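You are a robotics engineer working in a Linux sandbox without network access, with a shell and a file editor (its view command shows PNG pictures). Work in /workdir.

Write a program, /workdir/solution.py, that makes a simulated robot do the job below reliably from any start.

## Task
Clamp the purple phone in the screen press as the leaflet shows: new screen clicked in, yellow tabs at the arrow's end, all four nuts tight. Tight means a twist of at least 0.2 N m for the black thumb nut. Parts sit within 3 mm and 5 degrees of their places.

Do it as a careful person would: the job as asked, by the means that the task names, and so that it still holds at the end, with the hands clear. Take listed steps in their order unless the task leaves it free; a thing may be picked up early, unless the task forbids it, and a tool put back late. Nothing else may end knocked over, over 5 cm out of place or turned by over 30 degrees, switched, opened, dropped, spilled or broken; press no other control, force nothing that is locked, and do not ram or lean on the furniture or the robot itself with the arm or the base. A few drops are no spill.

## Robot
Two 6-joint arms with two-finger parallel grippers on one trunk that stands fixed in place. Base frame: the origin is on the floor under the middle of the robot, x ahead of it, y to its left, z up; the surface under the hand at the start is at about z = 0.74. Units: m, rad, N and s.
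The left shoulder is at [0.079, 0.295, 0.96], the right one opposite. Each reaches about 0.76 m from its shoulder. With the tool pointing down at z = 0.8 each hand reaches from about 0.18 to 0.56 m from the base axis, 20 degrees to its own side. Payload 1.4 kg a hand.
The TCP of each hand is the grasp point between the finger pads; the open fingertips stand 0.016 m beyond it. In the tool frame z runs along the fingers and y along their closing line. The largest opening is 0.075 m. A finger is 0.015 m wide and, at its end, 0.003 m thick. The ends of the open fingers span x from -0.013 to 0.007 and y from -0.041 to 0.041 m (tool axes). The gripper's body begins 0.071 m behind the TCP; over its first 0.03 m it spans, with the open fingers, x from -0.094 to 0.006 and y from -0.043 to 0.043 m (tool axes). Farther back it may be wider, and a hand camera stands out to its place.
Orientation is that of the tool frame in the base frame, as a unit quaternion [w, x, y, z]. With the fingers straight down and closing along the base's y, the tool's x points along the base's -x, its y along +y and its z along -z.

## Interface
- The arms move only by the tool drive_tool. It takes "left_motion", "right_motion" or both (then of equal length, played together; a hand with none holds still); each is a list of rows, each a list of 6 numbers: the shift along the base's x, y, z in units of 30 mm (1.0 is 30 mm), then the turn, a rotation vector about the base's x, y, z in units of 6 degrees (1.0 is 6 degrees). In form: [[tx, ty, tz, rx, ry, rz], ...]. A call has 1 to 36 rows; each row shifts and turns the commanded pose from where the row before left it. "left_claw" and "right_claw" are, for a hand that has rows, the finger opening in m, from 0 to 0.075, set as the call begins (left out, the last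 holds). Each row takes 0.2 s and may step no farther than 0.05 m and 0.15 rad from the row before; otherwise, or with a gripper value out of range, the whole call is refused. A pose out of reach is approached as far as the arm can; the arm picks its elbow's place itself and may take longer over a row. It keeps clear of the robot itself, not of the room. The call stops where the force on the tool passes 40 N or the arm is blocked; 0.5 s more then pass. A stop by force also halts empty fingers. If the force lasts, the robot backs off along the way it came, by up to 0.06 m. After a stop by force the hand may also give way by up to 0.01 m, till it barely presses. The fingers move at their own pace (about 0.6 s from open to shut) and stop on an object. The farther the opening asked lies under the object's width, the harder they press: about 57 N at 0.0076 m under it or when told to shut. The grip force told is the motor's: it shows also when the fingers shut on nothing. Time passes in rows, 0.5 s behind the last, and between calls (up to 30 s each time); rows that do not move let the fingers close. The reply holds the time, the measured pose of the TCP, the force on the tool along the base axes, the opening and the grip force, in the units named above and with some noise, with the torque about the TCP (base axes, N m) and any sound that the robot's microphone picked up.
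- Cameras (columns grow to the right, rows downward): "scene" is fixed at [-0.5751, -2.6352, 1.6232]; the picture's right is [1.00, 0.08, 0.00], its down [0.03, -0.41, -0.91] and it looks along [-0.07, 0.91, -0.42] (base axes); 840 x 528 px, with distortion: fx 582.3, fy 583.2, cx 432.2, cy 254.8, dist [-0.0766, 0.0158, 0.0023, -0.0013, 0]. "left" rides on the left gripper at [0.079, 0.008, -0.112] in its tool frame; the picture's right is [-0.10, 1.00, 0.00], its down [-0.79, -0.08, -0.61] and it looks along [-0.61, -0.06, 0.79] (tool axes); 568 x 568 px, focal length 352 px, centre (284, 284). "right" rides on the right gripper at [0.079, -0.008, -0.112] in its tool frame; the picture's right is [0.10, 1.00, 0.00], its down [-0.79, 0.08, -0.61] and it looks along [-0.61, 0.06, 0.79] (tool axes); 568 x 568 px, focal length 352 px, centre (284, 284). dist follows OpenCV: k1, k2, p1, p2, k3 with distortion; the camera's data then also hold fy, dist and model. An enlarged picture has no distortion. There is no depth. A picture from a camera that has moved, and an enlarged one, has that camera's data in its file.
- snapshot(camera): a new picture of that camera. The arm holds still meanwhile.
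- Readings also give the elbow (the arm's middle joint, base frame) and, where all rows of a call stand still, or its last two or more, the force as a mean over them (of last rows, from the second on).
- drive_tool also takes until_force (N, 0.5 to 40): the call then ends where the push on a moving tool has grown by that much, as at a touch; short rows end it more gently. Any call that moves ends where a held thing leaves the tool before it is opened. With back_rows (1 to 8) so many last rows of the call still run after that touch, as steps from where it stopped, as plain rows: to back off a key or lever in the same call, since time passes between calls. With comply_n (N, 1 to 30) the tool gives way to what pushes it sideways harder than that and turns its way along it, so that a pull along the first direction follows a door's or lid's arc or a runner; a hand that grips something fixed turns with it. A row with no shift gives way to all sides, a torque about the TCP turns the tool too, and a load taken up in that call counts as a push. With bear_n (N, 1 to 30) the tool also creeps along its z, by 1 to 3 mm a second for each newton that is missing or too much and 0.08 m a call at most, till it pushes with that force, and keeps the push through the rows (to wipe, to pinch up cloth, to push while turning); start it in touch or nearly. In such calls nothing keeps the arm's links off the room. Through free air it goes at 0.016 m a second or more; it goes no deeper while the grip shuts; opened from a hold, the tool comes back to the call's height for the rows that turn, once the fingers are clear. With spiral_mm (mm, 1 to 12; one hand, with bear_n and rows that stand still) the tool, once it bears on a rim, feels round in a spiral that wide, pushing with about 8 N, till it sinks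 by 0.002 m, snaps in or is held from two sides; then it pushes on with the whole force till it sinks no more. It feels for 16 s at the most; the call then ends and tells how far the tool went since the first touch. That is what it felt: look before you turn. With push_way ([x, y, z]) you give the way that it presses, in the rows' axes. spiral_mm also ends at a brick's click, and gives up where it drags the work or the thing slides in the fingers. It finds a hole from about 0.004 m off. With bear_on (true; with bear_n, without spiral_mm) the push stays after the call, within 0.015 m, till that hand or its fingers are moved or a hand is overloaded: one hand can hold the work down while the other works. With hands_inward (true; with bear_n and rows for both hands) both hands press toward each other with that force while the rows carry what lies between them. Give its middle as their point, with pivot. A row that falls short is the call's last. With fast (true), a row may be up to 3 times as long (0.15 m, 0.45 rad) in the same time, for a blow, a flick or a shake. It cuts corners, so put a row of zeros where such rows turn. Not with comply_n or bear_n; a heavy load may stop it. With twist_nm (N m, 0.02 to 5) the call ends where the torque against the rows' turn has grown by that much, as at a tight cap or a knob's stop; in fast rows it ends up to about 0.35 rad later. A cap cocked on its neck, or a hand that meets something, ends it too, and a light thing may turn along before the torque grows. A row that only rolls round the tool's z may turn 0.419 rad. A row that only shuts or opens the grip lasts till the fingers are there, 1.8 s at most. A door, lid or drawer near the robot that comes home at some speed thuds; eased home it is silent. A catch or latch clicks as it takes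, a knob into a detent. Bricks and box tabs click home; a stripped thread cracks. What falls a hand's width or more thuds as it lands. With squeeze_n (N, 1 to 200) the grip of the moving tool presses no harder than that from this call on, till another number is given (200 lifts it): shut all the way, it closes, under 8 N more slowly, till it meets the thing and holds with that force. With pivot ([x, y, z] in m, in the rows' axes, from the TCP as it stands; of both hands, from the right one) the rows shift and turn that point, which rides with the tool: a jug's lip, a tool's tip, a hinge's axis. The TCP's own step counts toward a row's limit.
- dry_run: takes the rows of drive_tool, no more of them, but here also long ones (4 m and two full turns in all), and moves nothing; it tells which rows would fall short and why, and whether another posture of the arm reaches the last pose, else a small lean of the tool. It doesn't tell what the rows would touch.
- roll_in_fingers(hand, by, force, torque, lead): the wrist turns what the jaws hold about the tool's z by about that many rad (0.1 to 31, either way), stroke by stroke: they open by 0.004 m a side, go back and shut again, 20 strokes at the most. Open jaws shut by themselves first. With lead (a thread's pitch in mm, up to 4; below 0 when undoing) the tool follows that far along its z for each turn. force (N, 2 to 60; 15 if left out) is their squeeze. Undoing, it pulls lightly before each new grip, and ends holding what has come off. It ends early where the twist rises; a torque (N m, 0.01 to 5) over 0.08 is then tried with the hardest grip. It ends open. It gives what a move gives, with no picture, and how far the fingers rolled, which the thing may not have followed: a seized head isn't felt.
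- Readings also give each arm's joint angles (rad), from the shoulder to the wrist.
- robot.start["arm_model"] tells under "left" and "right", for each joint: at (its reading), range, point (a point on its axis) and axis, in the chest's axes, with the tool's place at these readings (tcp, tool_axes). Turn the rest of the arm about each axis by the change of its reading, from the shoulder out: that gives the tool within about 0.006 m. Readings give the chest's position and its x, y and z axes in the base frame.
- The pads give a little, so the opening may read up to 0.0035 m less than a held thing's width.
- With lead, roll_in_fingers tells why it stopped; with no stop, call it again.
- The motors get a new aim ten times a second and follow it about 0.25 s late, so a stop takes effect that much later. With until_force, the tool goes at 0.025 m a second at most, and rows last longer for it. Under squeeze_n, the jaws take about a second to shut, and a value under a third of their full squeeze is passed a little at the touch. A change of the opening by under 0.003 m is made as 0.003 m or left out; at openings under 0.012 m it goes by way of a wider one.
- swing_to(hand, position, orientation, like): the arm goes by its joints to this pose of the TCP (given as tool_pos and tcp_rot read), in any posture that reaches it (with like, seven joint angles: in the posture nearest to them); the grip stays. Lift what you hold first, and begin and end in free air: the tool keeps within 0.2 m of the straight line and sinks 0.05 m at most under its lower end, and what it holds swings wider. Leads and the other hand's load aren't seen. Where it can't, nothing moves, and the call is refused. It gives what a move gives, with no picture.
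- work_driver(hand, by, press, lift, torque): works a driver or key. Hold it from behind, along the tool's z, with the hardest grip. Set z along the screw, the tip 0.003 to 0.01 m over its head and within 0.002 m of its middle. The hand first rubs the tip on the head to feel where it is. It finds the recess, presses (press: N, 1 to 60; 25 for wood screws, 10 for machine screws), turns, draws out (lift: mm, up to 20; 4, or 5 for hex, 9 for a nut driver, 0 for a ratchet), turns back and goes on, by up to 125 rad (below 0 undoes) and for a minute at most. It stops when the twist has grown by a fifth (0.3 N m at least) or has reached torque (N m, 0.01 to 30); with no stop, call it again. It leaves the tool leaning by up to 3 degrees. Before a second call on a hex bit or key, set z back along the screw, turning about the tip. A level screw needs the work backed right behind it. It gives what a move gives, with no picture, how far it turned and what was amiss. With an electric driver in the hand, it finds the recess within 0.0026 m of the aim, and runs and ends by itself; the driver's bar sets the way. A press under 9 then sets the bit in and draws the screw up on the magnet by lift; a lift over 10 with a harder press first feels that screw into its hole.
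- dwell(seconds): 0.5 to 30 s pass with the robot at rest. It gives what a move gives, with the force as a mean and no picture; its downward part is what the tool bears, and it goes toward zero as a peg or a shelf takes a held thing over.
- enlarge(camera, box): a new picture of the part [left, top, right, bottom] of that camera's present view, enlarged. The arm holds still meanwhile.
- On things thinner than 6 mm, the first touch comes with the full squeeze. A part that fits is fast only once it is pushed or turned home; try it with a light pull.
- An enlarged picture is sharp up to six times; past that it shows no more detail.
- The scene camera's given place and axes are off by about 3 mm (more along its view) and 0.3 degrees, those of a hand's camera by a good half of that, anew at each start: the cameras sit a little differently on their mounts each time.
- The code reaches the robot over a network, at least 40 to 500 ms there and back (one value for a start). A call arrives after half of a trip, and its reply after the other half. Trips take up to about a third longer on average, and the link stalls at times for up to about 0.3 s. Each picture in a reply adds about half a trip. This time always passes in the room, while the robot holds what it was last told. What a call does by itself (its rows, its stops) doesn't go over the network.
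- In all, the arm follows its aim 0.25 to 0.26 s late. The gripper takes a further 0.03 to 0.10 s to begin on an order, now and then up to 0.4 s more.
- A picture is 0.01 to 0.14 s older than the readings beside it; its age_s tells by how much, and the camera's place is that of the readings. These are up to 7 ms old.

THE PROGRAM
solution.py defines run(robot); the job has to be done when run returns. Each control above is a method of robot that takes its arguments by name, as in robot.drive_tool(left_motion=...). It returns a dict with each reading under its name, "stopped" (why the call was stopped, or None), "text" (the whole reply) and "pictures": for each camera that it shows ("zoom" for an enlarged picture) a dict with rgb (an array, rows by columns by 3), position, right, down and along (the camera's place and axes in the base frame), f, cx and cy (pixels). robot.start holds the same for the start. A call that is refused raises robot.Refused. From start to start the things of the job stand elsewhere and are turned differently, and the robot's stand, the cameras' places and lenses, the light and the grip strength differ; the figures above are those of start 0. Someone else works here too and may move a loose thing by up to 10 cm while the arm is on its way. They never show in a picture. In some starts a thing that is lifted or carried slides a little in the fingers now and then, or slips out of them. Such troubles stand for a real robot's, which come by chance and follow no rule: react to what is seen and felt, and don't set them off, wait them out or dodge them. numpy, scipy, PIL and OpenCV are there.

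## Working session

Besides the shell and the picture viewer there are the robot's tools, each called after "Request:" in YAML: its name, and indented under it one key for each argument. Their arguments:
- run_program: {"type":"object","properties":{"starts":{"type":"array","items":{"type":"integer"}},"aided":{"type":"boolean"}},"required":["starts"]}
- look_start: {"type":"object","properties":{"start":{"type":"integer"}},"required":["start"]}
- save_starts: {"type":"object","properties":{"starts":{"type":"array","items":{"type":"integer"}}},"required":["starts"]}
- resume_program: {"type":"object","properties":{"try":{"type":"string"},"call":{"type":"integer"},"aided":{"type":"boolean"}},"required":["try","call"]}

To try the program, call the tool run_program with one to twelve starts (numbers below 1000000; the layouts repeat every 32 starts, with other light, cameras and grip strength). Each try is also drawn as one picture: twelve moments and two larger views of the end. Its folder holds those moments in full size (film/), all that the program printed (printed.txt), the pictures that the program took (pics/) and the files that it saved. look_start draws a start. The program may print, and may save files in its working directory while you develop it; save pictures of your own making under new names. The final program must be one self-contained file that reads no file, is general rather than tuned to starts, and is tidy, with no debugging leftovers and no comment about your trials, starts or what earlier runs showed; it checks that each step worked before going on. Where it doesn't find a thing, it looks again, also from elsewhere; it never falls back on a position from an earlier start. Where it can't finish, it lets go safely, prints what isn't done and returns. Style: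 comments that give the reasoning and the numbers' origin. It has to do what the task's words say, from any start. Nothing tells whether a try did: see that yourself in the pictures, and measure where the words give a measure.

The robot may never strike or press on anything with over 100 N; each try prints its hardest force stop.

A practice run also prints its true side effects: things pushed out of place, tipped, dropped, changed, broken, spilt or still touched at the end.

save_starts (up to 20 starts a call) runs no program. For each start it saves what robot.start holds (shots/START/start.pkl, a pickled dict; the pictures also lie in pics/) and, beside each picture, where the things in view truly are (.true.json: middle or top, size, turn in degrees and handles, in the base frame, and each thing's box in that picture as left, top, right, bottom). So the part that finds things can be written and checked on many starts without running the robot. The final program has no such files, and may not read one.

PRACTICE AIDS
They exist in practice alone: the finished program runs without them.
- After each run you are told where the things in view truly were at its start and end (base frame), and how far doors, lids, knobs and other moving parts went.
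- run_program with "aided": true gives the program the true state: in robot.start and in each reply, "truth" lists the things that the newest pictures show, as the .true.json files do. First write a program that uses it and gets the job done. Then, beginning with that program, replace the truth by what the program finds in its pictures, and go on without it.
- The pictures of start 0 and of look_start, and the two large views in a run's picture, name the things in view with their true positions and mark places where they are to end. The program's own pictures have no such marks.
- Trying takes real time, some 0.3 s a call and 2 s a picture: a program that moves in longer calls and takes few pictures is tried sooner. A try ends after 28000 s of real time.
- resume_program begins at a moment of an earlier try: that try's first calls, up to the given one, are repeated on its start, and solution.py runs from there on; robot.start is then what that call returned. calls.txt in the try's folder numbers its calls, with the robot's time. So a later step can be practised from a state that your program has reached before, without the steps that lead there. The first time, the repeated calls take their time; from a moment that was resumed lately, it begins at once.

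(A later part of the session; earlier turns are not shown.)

```bash
cd /workdir/dev/src; cat 30_vision.py 40_arm.py
```

```text
# ---------------------------------------------------------------- fitting shapes to a picture

def nominal_mount(hand):
    """The hand camera in the tool frame (x right, y down, z along its view), from the robot's data."""
    s = SIDE[hand]
    mount = shift(0.079, 0.0078 * s, -0.1123)
    mount[:3, :3] = Rotation.from_matrix([[-0.0973 * s, -0.7870, -0.6092],
                                          [0.9953, -0.0769 * s, -0.0595 * s],
                                          [0.0, -0.6120, 0.7908]]).as_matrix()
    return mount


def soft(x):
    return 0.5 + 0.5 * np.tanh(x)


def membership(rgb, colour):
    """How far (0 to 1) white-balanced pixels have the colour; ratios, so that shade doesn't count."""
    r, g, b = rgb[..., 0], rgb[..., 1], rgb[..., 2]
    level = np.maximum(np.maximum(r, g), b) + 12
    if colour == "blue":
        return soft(((b - np.maximum(r, 0.5 * (r + g))) / level - 0.25) / 0.15) * soft((b - g) / level / 0.1 + 0.5)
    if colour == "red":
        return soft(((r - np.maximum(g, b)) / level - 0.25) / 0.15)
    if colour == "yellow":
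        return soft(((np.minimum(r, g) - b) / level - 0.27) / 0.12)
    if colour == "unpurple":
        return -membership(rgb, "purple")
    if colour == "purple":
        return soft(((np.minimum(r, b) - g) / level - 0.06) / 0.06)
    green = soft(((g - 0.5 * (r + b)) / level - 0.09) / 0.06) * soft((g - r) / level / 0.05 - 1)
    if colour == "green":
        return green
    if colour == "grey":
        return 1 - green
    if colour == "steel":
        return np.log(rgb.min(-1) + 8) / 1.5
    brightness = np.log(rgb.mean(-1) + 8) / 1.5
    if colour == "silver":
        # The plate is a few per cent bluer than the white rests.
        return brightness + 4 * np.clip((b - g) / level, -0.1, 0.07)
    return -brightness


class Body:
    """A shape at a pose."""

    def __init__(self, kind, pose, pieces=None):
        self.kind, self.pose = kind, pose
        self.pieces = pieces or SHAPES[kind]
        self.support = 0.0   # share of the visible outline that the last fit found
        self.samples = 0
        self.ends_known = kind not in TWO_WAY

    @property
    def merit(self):
        """Above zero where the last fit found the body: half of its outline, and enough of that."""
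        return self.support - 0.5 if self.samples >= 12 else -1.0


class View:
    """One hand-camera picture, with the tool pose it is believed to be taken from."""

    def __init__(self, picture, tool, mount, fingers, gain=(1.0, 1.0, 1.0)):
        self.rgb = picture["rgb"].astype(np.float32) * np.float32(gain)
        self.f = picture["f"]
        self.centre = np.array([picture["cx"], picture["cy"]]) - 0.5
        self.size = np.array(self.rgb.shape[1::-1])
        self.tool, self.mount, self.fingers = tool, mount, fingers[:-1]

    @property
    def camera(self):
        return self.tool @ self.mount

    def project(self, points):
        local = apply(inv(self.camera), points)
        return self.centre + self.f * local[..., :2] / np.maximum(local[..., 2:], 0.005)

    def rays(self, pixels):
        local = np.concatenate([(pixels - self.centre) / self.f, np.ones_like(pixels[..., :1])], -1)
        return local @ self.camera[:3, :3].T

    def on_level(self, pixels, z):
        rays, eye = self.rays(np.asarray(pixels, float)), self.camera[:3, 3]
        return eye + rays * ((z - eye[2]) / np.minimum(rays[..., 2:], -1e-3))

    def sees(self, pixels, border=0):
        return np.all((pixels >= border) & (pixels < self.size - 1 - border), axis=-1)

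    def silhouette(self, pieces, pose):
        mask = np.zeros(self.rgb.shape[:2], np.uint8)
        for piece in pieces:
            if not piece.mark:
                hull = cv2.convexHull(np.clip(self.project(apply(pose, piece.points)), -9e3, 9e3).astype(np.float32))
                cv2.fillConvexPoly(mask, (hull * 8).astype(np.int32), 1, shift=3)
        return mask


def ray_entry(planes, eye, rays, margin=0.0):
    """Where (in units of the rays) they enter a convex solid, or infinity where they miss it."""
    along = rays @ planes[:, :3].T
    along = np.where(np.abs(along) < 1e-12, 1e-12, along)
    t = -(planes[:, :3] @ eye + planes[:, 3] - margin) / along
    enter, leave = np.where(along < 0, t, -9e9).max(1), np.where(along > 0, t, 9e9).min(1)
    return np.where((enter < leave) & (leave > 0), enter, np.inf)


def outline(view, body, scene, spacing=5.0):
    """Points (body frame) on the body's visible outlines, their outward picture normals and pieces."""
    eye = view.camera[:3, 3]
    points, normals, owners = [], [], []
    for index, piece in enumerate(body.pieces):
        world = apply(body.pose, piece.points)
        if piece.colour is None or apply(inv(view.camera), world)[:, 2].min() < 0.02:
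            continue
        sight = eye - world[0]
        if piece.mark and piece.mark * sight @ body.pose[:3, 2] < 0.2 * norm(sight):
            continue
        pixels = view.project(world)
        order = cv2.convexHull(pixels.astype(np.float32), returnPoints=False)[:, 0]
        order = np.r_[order, order[0]]
        sides = np.diff(pixels[order], axis=0)
        lengths = np.maximum(np.hypot(*sides.T), 1e-6)
        ends = np.r_[0, np.cumsum(lengths)]
        at = np.arange(0.5, ends[-1] / spacing) * spacing
        side = np.clip(np.searchsorted(ends, at) - 1, 0, len(sides) - 1)
        part = ((at - ends[side]) / lengths[side])[:, None]
        points.append(piece.points[order[side]] * (1 - part) + piece.points[order[side + 1]] * part)
        normals.append(sides[side][:, ::-1] * [1, -1] / lengths[side, None])
        owners.append(np.full(len(at), index))
    if not points:
        return np.zeros((0, 3)), np.zeros((0, 2)), np.zeros(0, int)
    points, normals, owners = np.vstack(points), np.vstack(normals), np.concatenate(owners)
    world = apply(body.pose, points)
    pixels = view.project(world)
    keep = view.sees(pixels, 4)
    points, normals, owners, world, pixels = (a[keep] for a in (points, normals, owners, world, pixels))
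    colours = np.array([piece.colour or "" for piece in body.pieces])[owners]
    solid = np.array([not piece.mark for piece in body.pieces])[owners]
    beside = view.rays(pixels + 2 * normals)
    keep = np.ones(len(points), bool)
    others = [other for other in scene if other is not body]
    if body.kind != "fingers":
        others.append(Body("fingers", view.tool, view.fingers))
    for other in [body] + others:
        back = inv(other.pose)
        local_eye, sight, past = apply(back, eye), (world - eye) @ back[:3, :3].T, beside @ back[:3, :3].T
        # Things that are known less exactly than the body's own pieces hide a little more.
        margin = 0.0 if other is body else 0.8 * MM
        for index, piece in enumerate(other.pieces):
            if piece.mark or not may_overlap(view, other, piece, pixels):
                continue
            foreign = ~((other is body) & (owners == index))
            keep &= ~(foreign & (ray_entry(piece.planes, local_eye, sight, margin) < 0.995))
            alike = foreign & solid & (colours == piece.colour)
            if alike.any():
                keep &= ~(alike & np.isfinite(ray_entry(piece.planes, local_eye, past, margin)))
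    return points[keep], normals[keep], owners[keep]


def may_overlap(view, body, piece, pixels):
    if not len(pixels):
        return False
    corners = view.project(apply(body.pose, piece.points))
    return np.all(corners.min(0) < pixels.max(0) + 20) and np.all(corners.max(0) > pixels.min(0) - 20)


def find_edges(view, pixels, normals, colours, reach):
    """For each outline point, the offset (px) to the edge where its colour ends, and the edge's strength."""
    steps = np.arange(-reach - 4, reach + 4.1, 0.5)
    profile = 0
    for aside in (-1.2, 0, 1.2):
        grid = (pixels + aside * normals[:, ::-1] * [1, -1])[:, None] + steps[:, None] * normals[:, None]
        profile = profile + cv2.remap(view.rgb, grid.astype(np.float32), None, cv2.INTER_LINEAR,
                                      borderMode=cv2.BORDER_REPLICATE) / 3
    inside = np.zeros(profile.shape[:2])
    for colour in set(colours):
        inside[colours == colour] = membership(profile[colours == colour], colour)
    drop = -gaussian_filter1d(inside, 1.6, axis=1, order=1, mode="nearest") * 5
    score = drop * (1 - 0.5 * (steps / reach) ** 2) * (np.abs(steps) <= reach)
    best = np.clip(score.argmax(1), 8, len(steps) - 9)
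    rows = np.arange(len(best))[:, None]
    # Ratios shift an edge towards its darker side; the plain colour step close by has no such bias.
    near = best[:, None] + np.arange(-3, 4)
    change = profile[rows[:, 0], best + 4] - profile[rows[:, 0], best - 4]
    slope = np.einsum("nkc,nc->nk", gaussian_filter1d(profile, 1.4, axis=1, order=1)[rows, near], change)
    peak = np.clip(slope.argmax(1), 1, 5)
    left, mid, right = (slope[rows[:, 0], peak + k] for k in (-1, 0, 1))
    fine = np.clip(0.5 * (left - right) / np.minimum(left - 2 * mid + right, -1e-6), -1, 1)
    return steps[best] + 0.5 * (peak - 3 + fine), drop[rows[:, 0], best]


def measure(view, body, scene, reach):
    points, normals, owners = outline(view, body, scene)
    if len(points) < 6:
        return None
    pixels = view.project(apply(body.pose, points))
    offsets, strength = find_edges(view, pixels, normals, np.array([body.pieces[i].colour for i in owners]), reach)
    return points, normals, pixels + offsets[:, None] * normals, np.clip((strength - 0.03) / 0.08, 0, 1), owners


def residuals(view, body, found):
    """Distances (px) of the outline from the found edges, and how they change with each point's place."""
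    points, normals, targets = found[:3]
    world = apply(body.pose, points)
    local = apply(inv(view.camera), world)
    gradient = np.c_[normals, -(normals * local[:, :2]).sum(1) / local[:, 2]] * view.f / local[:, 2:]
    return ((view.project(world) - targets) * normals).sum(1), gradient @ view.camera[:3, :3].T, world


def spread(*sigmas):
    return np.diag(np.concatenate(sigmas) ** 2)


def fit(view, bodies, covariance, scene=(), reaches=(10, 5, 2.5), guesses=None):
    """Move the bodies and the tool till the outlines lie on the picture's edges.

    covariance is the prior for their steps (the tool's last); the posterior is returned.
    guesses gives some bodies a pose to start the search from."""
    scene = list(bodies) + [other for other in scene if other not in bodies]
    prior, size = np.linalg.inv(covariance), len(covariance)
    first = [body.pose for body in bodies] + [view.tool]
    for body in bodies:
        body.pose = (guesses or {}).get(body, body.pose)
    for reach in reaches:
        found = [measure(view, body, scene, reach) for body in bodies]
        for scale in (0.6 * reach, 0.4 * reach, 0.3 * reach, 0.25 * reach):
            now = [body.pose for body in bodies] + [view.tool]
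            matrix = prior.copy()
            vector = -prior @ np.concatenate([between(a, b) for a, b in zip(first, now)])
            for k, (body, edges) in enumerate(zip(bodies, found)):
                if edges is None:
                    continue
                error, gradient, world = residuals(view, body, edges)
                jacobian = np.zeros((len(error), size))
                jacobian[:, 6 * k:6 * k + 6] = np.c_[gradient, np.cross(world - body.pose[:3, 3], gradient)]
                jacobian[:, -6:] = -np.c_[gradient, np.cross(world - view.tool[:3, 3], gradient)]
                # Neighbouring points share their errors, so each counts as if it were good to 1 px only.
                weight = edges[3] / (1 + (error / scale) ** 2) ** 2 / max(1.0, scale)
                matrix += jacobian.T @ (weight[:, None] * jacobian)
                vector -= jacobian.T @ (weight * error)
            step = np.linalg.solve(matrix, vector).reshape(-1, 6)
            for body, change in zip(bodies, step):
                body.pose = moved(body.pose, change)
            view.tool = moved(view.tool, step[-1])
    for body, edges in zip(bodies, found):
        body.samples, body.support = 0, 0.0
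        if edges is not None:
            close = np.abs(residuals(view, body, edges)[0]) < max(1.0, view.f / 700)
            body.samples, body.support = len(close), float(np.mean(close * edges[3]))
    return np.linalg.inv(matrix)


# ---------------------------------------------------------------- the arms

class Trouble(Exception):
    """A step did not work."""


# What parts the true tool pose from the read one, as one sigma each: joint offsets, bending per N m
# at three joints, the stand's place; then what changes with every move: joint play and a remainder.
ERROR_SIGMA = np.r_[np.array([1, 1.5, 1.5, 3, 3, 3]) * DEG, np.full(3, 0.1 * DEG), np.full(3, 2 * MM),
                    np.full(6, 0.12 * DEG), np.full(3, 0.3 * MM)]
PASSING = slice(12, 21)
OPEN = 0.075
PAD_GIVE = 1.0 * MM   # a held thing is about this much wider than the opening reads
# Joint friction holds the arm up to 0.25 degrees (wrist: 0.4) off its aim; a fading shake frees it.
SHAKE = np.array([0.3, 0.3, -0.3, 0.85, 0.85, 1.0]) * DEG


class Arm:
    """One arm. Poses given to its moves are true ones; the error model turns them into aims."""

    def __init__(self, robot, hand, world):
        self.robot, self.hand, self.world = robot, hand, world
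        self.reply = robot.start
        self.aim = self.reading
        self.errors = np.zeros(len(ERROR_SIGMA))
        self.mount = nominal_mount(hand)
        self.calibrated = False
        self.gain = np.ones(3)
        self.held = None      # the body in the fingers
        self.in_hand = None   # its pose in the tool frame
        world.enter(self, ERROR_SIGMA)

    @property
    def reading(self):
        w, x, y, z = self.reply[self.hand + "_tcp_rot"]
        pose = shift(*self.reply[self.hand + "_tool_pos"])
        pose[:3, :3] = Rotation.from_quat([x, y, z, w]).as_matrix()
        return pose

    @property
    def width(self):
        return self.reply[self.hand + "_grip_width"]

    @property
    def tool(self):
        return self.truly(self.reading)

    def bending(self, q, errors):
        bend = errors[:6] + errors[12:18]
        bend[1:4] += errors[6:9] * gravity_torques(self.hand, q)
        return bend

    def truly(self, reading, errors=None):
        errors = self.errors if errors is None else errors
        q = inverse(self.hand, reading)
        return (shift(*(errors[9:12] + errors[18:])) @ forward(self.hand, q + self.bending(q, errors))
                @ inv(forward(self.hand, q)) @ reading)

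    def joints_for(self, pose):
        q = inverse(self.hand, shift(*-(self.errors[9:12] + self.errors[18:])) @ pose)
        return q - self.bending(q, self.errors)

    def room_at(self, pose):
        return room(self.joints_for(pose))

    def sensitivity(self):
        """How the true tool pose changes with each error."""
        reading = self.reading
        tool = self.truly(reading)
        return np.array([between(tool, self.truly(reading, self.errors + 1e-5 * unit)) / 1e-5
                         for unit in np.eye(len(self.errors))]).T

    def drive(self, aims, opening=None, **options):
        """Send the aim through these read poses; false if the robot stopped or fell short."""
        rows, last = [], self.aim
        for aim in aims:
            step = between(last, aim)
            count = int(max(norm(step[:3]) / 0.045, norm(step[3:]) / 0.14)) + 1
            rows += [[float(v) for v in np.r_[step[:3] / 0.03, step[3:] / (6 * DEG)] / count]] * count
            last = aim
        if opening is not None:
            options[self.hand + "_claw"] = float(np.clip(opening, 0, OPEN))
        start, complete = self.aim, True
        for first in range(0, len(rows), 36):
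            self.reply = self.robot.drive_tool(**{self.hand + "_motion": rows[first:first + 36]}, **options)
            if self.reply["stopped"] or "short by" in self.reply["text"]:
                complete = False
                break
        # After a stop the robot has put its aim to where the tool is.
        self.aim = last if complete else self.reading
        self.world.forget(self, 0.0 if max(norm(between(start, aim)) for aim in aims) > 0.05 else 0.7)
        if self.held:
            self.held.pose = self.tool @ self.in_hand
        return complete

    def line(self, pose, pace=0.02):
        """Aims along the straight line to a true pose, one for each pace (m) or 0.1 rad."""
        start = self.truly(self.aim)
        step = between(start, pose)
        count = int(max(norm(step[:3]) / pace, norm(step[3:]) / 0.1)) + 1
        return [forward(self.hand, self.joints_for(moved(start, step * k / count))) for k in range(1, count + 1)]

    def shaken(self, aims, strength=1.0):
        """The aims with a fading shake on them, which ends at the last one."""
        aims = aims + aims[-1:] * max(4, 8 - len(aims))
        fade = np.minimum(1, np.arange(len(aims), 0, -1) / 8) * (-1) ** np.arange(len(aims))
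        return [forward(self.hand, inverse(self.hand, aim) + SHAKE * strength * k)
                for aim, k in zip(aims, fade)] + aims[-1:]

    def glide(self, pose, pace=0.02, opening=None):
        return self.drive(self.line(pose, pace), opening)

    def settle(self, pose, within=0.7 * MM, tries=3):
        """Bring the tool to a pose in free air, taking out friction and the sag under a load."""
        for _ in range(tries):
            self.drive(self.shaken(self.line(pose, 0.01)))
            error = between(self.aim, self.reading)
            if norm(error[:3]) + 0.03 * norm(error[3:]) < within:
                break
            self.aim = moved(self.aim, 0.8 * error)

    def within_reach(self, pose):
        """The pose, leaned outward about the TCP as far as it takes to reach it."""
        outward = pose[:3, 3] - swivel_axis(self.hand)
        axis = np.cross(outward, UP) / norm(outward[:2])
        tried = [moved(pose, np.r_[0, 0, 0, axis * angle * DEG]) for angle in range(0, 30, 2)]
        return next((lean for lean in tried if self.room_at(lean) > 0.02), max(tried, key=self.room_at))

    def require(self, complete):
        """A move through free air may fall short a little, but nothing should stop it."""
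        if not complete and self.reply["stopped"]:
            raise Trouble(f"the {self.hand} arm was stopped: {self.reply['stopped']}")

    def grip(self, opening, force=None, rows=2):
        self.drive([self.aim] * rows, opening, **({} if force is None else {"squeeze_n": force}))

    def view_of(self, picture, wide=True):
        if wide:
            self.gain = white_balance(picture["rgb"], self.gain)
        fingers = hand_shape(round(self.width + (PAD_GIVE if self.held else 0), 4))
        return View(picture, self.tool, self.mount, fingers, self.gain)

    def look(self, at=None, radius=None):
        """A picture; enlarged to the ball round a point, if one is given."""
        if at is None:
            return self.view_of(self.robot.snapshot(camera=self.hand)["pictures"][self.hand])
        wide = self.robot.start["pictures"][self.hand]
        size = wide["rgb"].shape[0]
        local = apply(inv(self.tool @ self.mount), at)
        half = int(np.clip(wide["f"] * radius / local[2], size / 10, size / 2))
        u, v = np.clip([wide["cx"], wide["cy"]] + wide["f"] * local[:2] / local[2], half, size - half).astype(int)
        box = [int(u - half), int(v - half), int(u + half), int(v + half)]
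        return self.view_of(self.robot.enlarge(camera=self.hand, box=box)["pictures"]["zoom"], wide=False)
```

```bash
cd /workdir/dev/src; cat 50_world.py 55_find.py 57_map.py 60_plan.py
```

```text
# ---------------------------------------------------------------- the map

FIXED = np.full(6, 1e-6)


class World:
    """The bodies and both arms' errors, estimated together (a Kalman filter): the same level things,
    seen from many postures, tell how far each arm truly is from its readings."""

    def __init__(self):
        self.bodies = []
        self.slots = {}
        self.covariance = np.zeros((0, 0))

    def enter(self, thing, sigma):
        """Take a thing in, or forget what was known of it beyond sigma."""
        if thing not in self.slots:
            self.slots[thing] = np.arange(len(sigma)) + len(self.covariance)
            self.covariance = np.pad(self.covariance, (0, len(sigma)))
        slot = self.slots[thing]
        self.covariance[slot, :] = self.covariance[:, slot] = 0
        self.covariance[slot, slot] = np.square(sigma)
        if isinstance(thing, Body) and thing not in self.bodies:
            self.bodies.append(thing)

    def blur(self, thing, sigma):
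        slot = self.slots[thing]
        self.covariance[slot, slot] += np.square(sigma)

    def forget(self, arm, kept):
        """A move has shaken the joints' play anew."""
        slot = self.slots[arm][PASSING]
        arm.errors[PASSING] *= kept
        self.covariance[slot, :] *= kept
        self.covariance[:, slot] *= kept
        self.covariance[slot, slot] += (1 - kept ** 2) * ERROR_SIGMA[PASSING] ** 2

    def of_kind(self, kind):
        return [body for body in self.bodies if body.kind == kind]

    def selection(self, arm, bodies):
        """The matrix that takes the filter's state to steps of the bodies and of the tool."""
        matrix = np.zeros((6 * len(bodies) + 6, len(self.covariance)))
        for k, body in enumerate(bodies):
            matrix[6 * k + np.arange(6), self.slots[body]] = 1
        matrix[-6:, self.slots[arm]] = arm.sensitivity()
        return matrix

    def tool_covariance(self, arm):
        matrix = self.selection(arm, [])
        return matrix @ self.covariance @ matrix.T

    def observe(self, arm, view, bodies, reaches=(10, 5, 2.5), guesses=None):
        """Fit the bodies to a picture just taken and learn from those that are really there."""
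        while bodies:
            view.tool = arm.tool
            before = [body.pose for body in bodies] + [view.tool]
            matrix = self.selection(arm, bodies)
            prior = matrix @ self.covariance @ matrix.T + 1e-11 * np.eye(len(matrix))
            posterior = fit(view, bodies, prior, self.bodies, reaches, guesses)
            step = np.concatenate([between(a, b) for a, b in zip(before, [body.pose for body in bodies] + [view.tool])])
            for body, pose in zip(bodies, before):
                body.pose = pose
            worst = min(bodies, key=lambda body: body.merit)
            if worst.merit < 0:
                bodies = [body for body in bodies if body is not worst]
                continue
            gain = np.linalg.solve(prior, matrix @ self.covariance).T
            self.covariance = self.covariance - gain @ (prior - posterior) @ gain.T
            self.covariance = (self.covariance + self.covariance.T) / 2
            change = gain @ step
            for thing, slot in self.slots.items():
                if isinstance(thing, Arm):
                    thing.errors += change[slot]
                else:
                    thing.pose = moved(thing.pose, change[slot])
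            break
        view.tool = arm.tool
        if arm.held:
            arm.held.pose = view.tool @ arm.in_hand
        return bodies


# ---------------------------------------------------------------- finding things anywhere in a picture

MAT = np.array([112.0, 157.0, 140.0])   # the green mat's colour where the rests come out neutral
REST_TOP, RAIL_TOP = 5.0, 12.0
# For each kind: the colour of its patch, and the height (mm) at which it lies at first.
LOOKS = {"base": ("red", 0), "phone": ("purple", RAIL_TOP), "screen": ("dark", RAIL_TOP), "pad": ("yellow", RAIL_TOP),
         "bar": ("red", RAIL_TOP), "stop": ("blue", 0), "plate": ("silver", RAIL_TOP)}


def white_balance(rgb, last):
    mat = membership(rgb.astype(np.float32), "green") > 0.7
    return MAT / np.median(rgb[mat], axis=0) if mat.sum() > 8000 else last


def work_area(view):
    """Pixels that show the table within the arms' reach and are clear of the hand."""
    grid = np.stack(np.meshgrid(*map(np.arange, view.size)), -1)
    ground = view.on_level(grid, TABLE)
    hand = cv2.dilate(view.silhouette(view.fingers, view.tool), np.ones((3, 3)), iterations=int(view.f / 90))
    return (ground[..., 0] > 0.13) & (ground[..., 0] < 0.76) & (np.abs(ground[..., 1]) < 0.72) & (hand == 0)


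def patches(view, colour, area):
    """The filled patches of a colour, as masks."""
    smooth = cv2.GaussianBlur(view.rgb, (0, 0), 1.2 if colour == "silver" else 0.7)
    top, tint = smooth.max(-1), (smooth[..., 2] - smooth[..., 1]) / (smooth.max(-1) + 12)
    if colour == "silver":
        masks = [(tint > least) & (tint < 0.15) & (top > 150) for least in (0.005, 0.02, 0.035)]
    elif colour == "dark":
        masks = [(top < most) & (top - smooth.min(-1) < 30) for most in (75, 105)]
    else:
        masks = [membership(smooth, colour) > 0.5]
    for mask in masks:
        mask = cv2.morphologyEx((mask & area).astype(np.uint8), cv2.MORPH_CLOSE, np.ones((3, 3)),
                                iterations=3 if colour in ("purple", "red") else 1)
        for contour in cv2.findContours(mask, cv2.RETR_EXTERNAL, cv2.CHAIN_APPROX_SIMPLE)[0]:
            if colour != "blue":
                contour = cv2.convexHull(contour)
            if cv2.contourArea(contour) > 120:
                patch = cv2.drawContours(np.zeros_like(mask), [contour], -1, 1, -1)
                # Only the phone is a ring of its colour; inside it are a dark and a pale part.
                if colour == "purple" or mask[patch > 0].mean() > 0.75:
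                    yield patch


def middle(mask):
    moments = cv2.moments(mask, True)
    return np.array([moments["m10"], moments["m01"]]) / max(moments["m00"], 1)


def lay_on(view, patch, pieces, pose):
    """Slide a pose along the table till its silhouette lies on the patch; gives their overlap too."""
    z = apply(pose, pieces[0].points)[:, 2].mean()
    aim = view.on_level(middle(patch), z)
    pose = shift(*(aim - apply(pose, pieces[0].points).mean(0))) @ pose
    mask = view.silhouette(pieces, pose)
    if mask.any():
        pose = shift(*(aim - view.on_level(middle(mask), z))) @ pose
        mask = view.silhouette(pieces, pose)
    return cv2.countNonZero(mask & patch) / cv2.countNonZero(mask | patch), pose


def yellow_end(view, body):
    """How yellow the place of the body's tab or arrow is, less the place it would have if turned round."""
    mark = next(piece for piece in body.pieces if piece.mark and piece.colour == "yellow")
    inner = mark.points.mean(0) + 0.4 * (mark.points - mark.points.mean(0))
    shades = []
    for pose in (body.pose, body.pose @ rot_z(np.pi)):
        pixels = view.project(apply(pose, inner))
        u, v = np.rint(pixels[view.sees(pixels)]).astype(int).T
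        shades.append(membership(view.rgb[v, u], "yellow").sum() / len(inner))
    return shades[0] - shades[1]


def detect(view, kind, tool_covariance, area, height=None):
    """Bodies of a kind that the picture shows, placed as seen from the tool's believed pose."""
    colour = LOOKS[kind][0]
    z = TABLE + (LOOKS[kind][1] if height is None else height) * MM
    pieces = SHAPES[kind][:3 if kind == "stop" else 1]
    length = np.ptp(pieces[0].points, axis=0).max()
    tool, found = view.tool, []
    if kind in ("screen", "plate"):
        # The open phone is dark inside and has a pale frame.
        for patch in patches(view, "purple", area):
            area = area & (patch == 0) if patch.sum() > 1500 else area
    for patch in patches(view, colour, area):
        rim = view.on_level(cv2.findContours(patch, cv2.RETR_EXTERNAL, cv2.CHAIN_APPROX_SIMPLE)[0][0][:, 0], z + 0.01)
        _, sides, angle = cv2.minAreaRect((rim[:, :2] / MM).astype(np.float32))
        if not 0.75 < max(sides) * MM / length < 1.6:
            continue
        along = (angle + 90 * (sides[1] > sides[0])) * DEG
        turns = np.arange(0, 360, 10) if kind == "stop" else (-8, -4, 0, 4, 8)
        tried = sorted((lay_on(view, patch, pieces, flat(0, 0, z, along + turn * DEG)) for turn in turns),
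                       key=lambda item: -item[0])
        # A stop seen from its back looks much like one turned round, so both ways are fitted.
        tried = tried[:1] + [item for item in tried if item[1][:3, 0] @ tried[0][1][:3, 0] < -0.8][:1]
        fitted = []
        for overlap, pose in tried:
            if overlap > 0.62:
                body = Body(kind, pose)
                covariance = spread([0.02, 0.02, 0.001], np.array([0.3, 0.3, 15]) * DEG, np.zeros(6))
                covariance[6:, 6:] = tool_covariance + 1e-10 * np.eye(6)
                fit(view, [body], covariance, reaches=(8, 5, 3, 2.5))
                body.pose, view.tool = tool @ inv(view.tool) @ body.pose, tool
                fitted.append(body)
        body = max(fitted, key=lambda body: body.merit, default=None)
        if body is None or body.merit < 0.1 or any(norm((body.pose - old.pose)[:2, 3]) < 0.015 for old in found):
            continue
        shape = view.silhouette(pieces, body.pose)
        if area[shape > 0].mean() < 0.85 or not view.sees(view.project(apply(body.pose, pieces[0].points)), -8).all():
            continue
        if kind in ("base", "phone", "screen"):
            vote = yellow_end(view, body)
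            body.ends_known = abs(vote) > 0.4
            body.pose = body.pose @ rot_z(np.pi * (vote < 0))
        found.append(body)
    return found


def dark_spots(view):
    """Dark patches of a nut's size, with their places."""
    for patch in patches(view, "dark", work_area(view)):
        rim = view.on_level(cv2.findContours(patch, cv2.RETR_EXTERNAL, cv2.CHAIN_APPROX_SIMPLE)[0][0][:, 0], TABLE + 0.013)
        sides = cv2.minAreaRect((rim[:, :2] / MM).astype(np.float32))[1]
        if min(sides) > 15 and 23 < max(sides) < 42:
            yield view.on_level(middle(patch), TABLE + 0.013), patch


def nut_poses(ground):
    """The ways a nut can lie: upright, upside down, on its rim, and leaning on collar and rim or on an edge."""
    ways = [(0, 0), (180, 0)] + list(product((25, 45, 68, 90), range(0, 360, 20)))
    for tilt, heading in ways:
        pose = rot_z(heading * DEG) @ rot_y(tilt * DEG)
        low = min(apply(pose, piece.points)[:, 2].min() for piece in SHAPES["nut"])
        yield raised(pose, ground - low)


def fit_nut(view, patch, scene):
    """The nut that explains a dark patch best; upright unless another way fits clearly better."""
    around = cv2.dilate(patch, np.ones((3, 3)), iterations=int(view.f / 60)) > patch
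    on_mat = membership(view.rgb[around], "green").mean() > 0.3
    ground = TABLE + (0 if on_mat else REST_TOP * MM)
    laid = [lay_on(view, patch, SHAPES["nut"][:2], pose) for pose in nut_poses(ground)]
    tool, fitted = view.tool, []
    for index, (_, pose) in enumerate(laid[:2] + sorted(laid[2:], key=lambda item: -item[0])[:4]):
        nut = Body("nut", pose)
        sigma = np.array([5, 5, 1.0 if index < 2 else 2.5]) * MM, np.array([1, 1, 0.1] if index < 2 else [12, 12, 12]) * DEG
        fit(view, [nut], spread(*sigma, FIXED), scene, np.array([5, 3, 2]) * view.f / 500)
        view.tool = tool
        if index >= 2 and tilt_of(nut.pose) < 12 * DEG:
            continue
        fitted.append((nut.merit + (0.08 if index == 0 else 0), nut))
    return max(fitted, key=lambda item: item[0])[1]


# A thing that lies level on a known surface: its place and turn are open, the rest is all but known.
LYING = np.r_[0.05, 0.05, 0.3 * MM, np.array([0.15, 0.15, 20]) * DEG]
SINGLE = ("base", "phone", "screen", "pad")
# Sightings nearer than this (m) are of the same thing; the bars lie only 55 mm apart.
SAME = {"bar": 0.027, "stop": 0.04}


def levelled(pose, height):
    return flat(pose[0, 3], pose[1, 3], TABLE + height * MM, yaw_of(pose))


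def turned_like(seen, pose):
    """Where a picture doesn't tell the two ends apart, they are taken to lie as in pose."""
    return seen.pose @ rot_z(np.pi * (not seen.ends_known and seen.pose[:3, 0] @ pose[:3, 0] < 0))


def register(world, arm, view, kinds):
    """Put what a survey picture shows of these kinds on the map, or improve what is on it."""
    view.tool = arm.tool
    area, guesses = work_area(view), {}
    for kind in kinds:
        for seen in detect(view, kind, world.tool_covariance(arm), area):
            known = [body for body in world.of_kind(kind) if norm((body.pose - seen.pose)[:2, 3]) < SAME.get(kind, 0.06)
                     and turned_like(seen, body.pose)[:3, 0] @ body.pose[:3, 0] > 0.9]
            if not known and (seen.ends_known or kind in TWO_WAY):
                known = [Body(kind, levelled(seen.pose, LOOKS[kind][1]))]
                world.enter(known[0], LYING)
            if known:
                guesses[known[0]] = turned_like(seen, known[0].pose)
    return world.observe(arm, view, list(guesses), (4, 3, 2.5), guesses)


def register_nuts(world, view):
    """Put the dark spots that could be nuts on the map; how each one lies is seen later, from close by."""
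    seen = []
    for place, patch in dark_spots(view):
        known = [body for body in world.of_kind("nut") if norm(body.pose[:2, 3] - place[:2]) < 0.02]
        nut = known[0] if known else Body("nut", flat(*place[:2], TABLE, 0))
        others = [solid for body in world.bodies if body.kind != "nut" for solid in solids(body.pieces, body.pose)]
        if nut in seen or gap(solids(nut.pieces, raised(nut.pose, 0.005)), others, 0.001) < -0.006:
            continue
        if not known:
            world.enter(nut, LYING)
        nut.support = fit_nut(view, patch, world.bodies).support
        seen.append(nut)
    return seen


def light_behind_fingers(view):
    """Whether the black fingertips stand out all round."""
    tips = view.silhouette(view.fingers[::4], view.tool)
    hand = cv2.dilate(view.silhouette(view.fingers, view.tool), np.ones((3, 3)), iterations=6)
    behind = cv2.dilate(tips, np.ones((3, 3)), iterations=25) > hand
    return np.mean(view.rgb[behind].mean(-1) < 105) < 0.02


def near_edge(view):
    """x of the table's near edge; where the mat fills the picture to its top, it is a little nearer still."""
    rows, columns = np.nonzero((membership(view.rgb, "green") > 0.8) & (view.rgb[..., 1] > 110))
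    x = np.percentile(view.on_level(np.c_[columns, rows], TABLE)[:, 0], 1)
    return x - (0.035 if np.mean(rows < 5) > 0.005 else 0.005)


# ---------------------------------------------------------------- choosing grips

# For each kind: the squeeze (N), the fingertips' height over its underside (mm), and the ways across it as
# (turn of the tool, width, x of the middle, farthest offset along it). The phone and the screen overhang
# what they lie on, so the tips may pass a little under them. Foam dents, so the pad is held lightly.
GRIPS = {"stop": (25, 11.0, [(90, 21.4, -4.8, 10), (0, 68.0, -4.8, 0)]),
         "phone": (25, -1.5, [(0, 58.0, 0, 40)]),
         "screen": (15, -1.0, [(0, 54.1, 0, 40)]),
         "pad": (6, 0.5, [(0, 56.0, 0, 40)]),
         "plate": (50, 1.5, [(0, 57.0, 0, 40)]),
         "bar": (30, 1.5, [(0, 20.0, 0, 25)]),
         "nut": (20, 6.0, [(0, 26.0, 0, 0)])}
TIP_HALF_WIDTH = 5.0


class Grasp:
    """A tool pose in a body's frame."""

    def __init__(self, pose, width, cost):
        self.pose, self.width, self.cost = pose, width, cost

    def opening(self, spare):
        return round(min(OPEN, self.width + spare), 4)


def grasps(body):
    """The ways to hold a body, the plainest first."""
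    low, ways = GRIPS[body.kind][1:]
    found = []
    if body.kind == "nut":
        # A leaning nut is held by the level line across its head, the tips 6 mm past the head's middle.
        downhill = np.arctan2(-body.pose[2, 1], -body.pose[2, 0])
        leaning = 10 * DEG < tilt_of(body.pose) < 170 * DEG
        turns = downhill + np.array([0, np.pi]) if leaning else np.arange(0, 360, 15) * DEG
        for turn, pitch in product(turns, range(-180, 180, 5)):
            pose = shift(z=(NUT_HEAD + NUT_TOP) / 2 * MM) @ pointing(turn, pitch * DEG) @ shift(z=(6 - FINGERTIP) * MM)
            slant = np.pi - tilt_of(body.pose @ pose)
            if slant < 50 * DEG:
                found.append(Grasp(pose, 0.026, (abs(pitch) + slant / DEG) / 30))
        return sorted(found, key=lambda grasp: grasp.cost)
    for (turn, width, centre, farthest), flip, pitch, lean in product(ways, (0, 180), range(-20, 41, 10), (0, -4, 4)):
        height = low + TIP_HALF_WIDTH * abs(np.sin(pitch * DEG)) + width / 4 * abs(np.sin(lean * DEG))
        for offset in range(-farthest, farthest + 1, 5):
            pose = (shift(centre * MM) @ rot_z((turn + flip) * DEG) @ shift(offset * MM, 0, height * MM)
                    @ pointing(0, pitch * DEG, lean * DEG) @ shift(z=-FINGERTIP * MM))
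            cost = abs(pitch) / 15 + abs(offset) / 20 + abs(lean) + 1.5 * (width > 65)
            found.append(Grasp(pose, width * MM, cost))
    return sorted(found, key=lambda grasp: grasp.cost)


def headroom(arm, pose, lift):
    """Joint room at a pose and on the way straight up from it; the very top may be all but out of reach."""
    return min(arm.room_at(pose), arm.room_at(raised(pose, lift)) + 0.02)


def clearance(pose, opening, obstacles, enough=0.006):
    """Room round the hand. It is lifted by 4 mm, so that what the tips stand just above doesn't count."""
    hand = solids(hand_shape(opening), raised(pose, 0.004))
    return min(gap(hand, obstacles, enough), min(solid[2][2] for solid in hand[6::-1] + hand[-2:]) - TABLE)


def strain(arm, pose, opening, lift, obstacles):
    """What it costs to have the hand at this pose; infinite where it can't be there."""
    joints = headroom(arm, pose, lift)
    if joints < 0.025:
        return np.inf
    space = clearance(pose, opening, obstacles)
    if space < 0.002:
        return np.inf
    return max(0.0, 0.12 - joints) * 15 + max(0.0, 0.005 - space) / MM * 0.6


class FreeSpace:
    """Where the mat has been seen bare, on a 5 mm grid."""

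    XS, YS = np.arange(0.15, 0.6, 0.005), np.arange(-0.35, 0.55, 0.005)

    def __init__(self):
        self.points = np.stack(np.meshgrid(self.XS, self.YS, [TABLE], indexing="ij"), -1)[:, :, 0]
        self.bare = np.zeros(self.points.shape[:2], bool)

    def add(self, view):
        pixels = view.project(self.points)
        shown = view.sees(pixels)
        u, v = np.rint(pixels[shown]).astype(int).T
        self.bare[shown] |= membership(view.rgb[v, u], "green") > 0.5

    def distances(self, bodies):
        """For each cell, how far it is from anything but bare mat."""
        free = cv2.morphologyEx(self.bare.astype(np.uint8), cv2.MORPH_CLOSE, np.ones((2, 2)))
        for body in bodies:
            for corners, *_ in solids(body.pieces, body.pose):
                cells = (corners[:, 1::-1] - [self.YS[0], self.XS[0]]) / 0.005
                cv2.fillConvexPoly(free, cv2.convexHull(np.rint(cells).astype(np.int32)), 0)
        return cv2.distanceTransform(np.pad(free, 1), cv2.DIST_L2, 5)[1:-1, 1:-1] * 0.005

    def spots(self, kind, bodies):
        """Level poses with bare mat round a thing of this kind, the roomiest first."""
        distances = self.distances(bodies)
        corners = np.vstack([piece.points for piece in SHAPES[kind]])
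        rim = corners[ConvexHull(corners[:, :2]).vertices]
        rim = np.vstack([rim + (np.roll(rim, 1, 0) - rim) * part for part in (0, 0.25, 0.5, 0.75)] + [np.zeros(3)])
        found = []
        for x, y, yaw in product(np.arange(0.22, 0.48, 0.015), np.arange(-0.15, 0.36, 0.015), range(0, 360, 15)):
            pose = flat(x, y, TABLE, yaw * DEG)
            cells = np.rint((apply(pose, rim)[:, :2] - [self.XS[0], self.YS[0]]) / 0.005).astype(int)
            cells = np.clip(cells, 0, np.array(distances.shape) - 1)
            space = distances[cells[:, 0], cells[:, 1]].min()
            if space > 0.012:
                found.append((max(0.0, 0.035 - space) * 60, pose))
        return found
```

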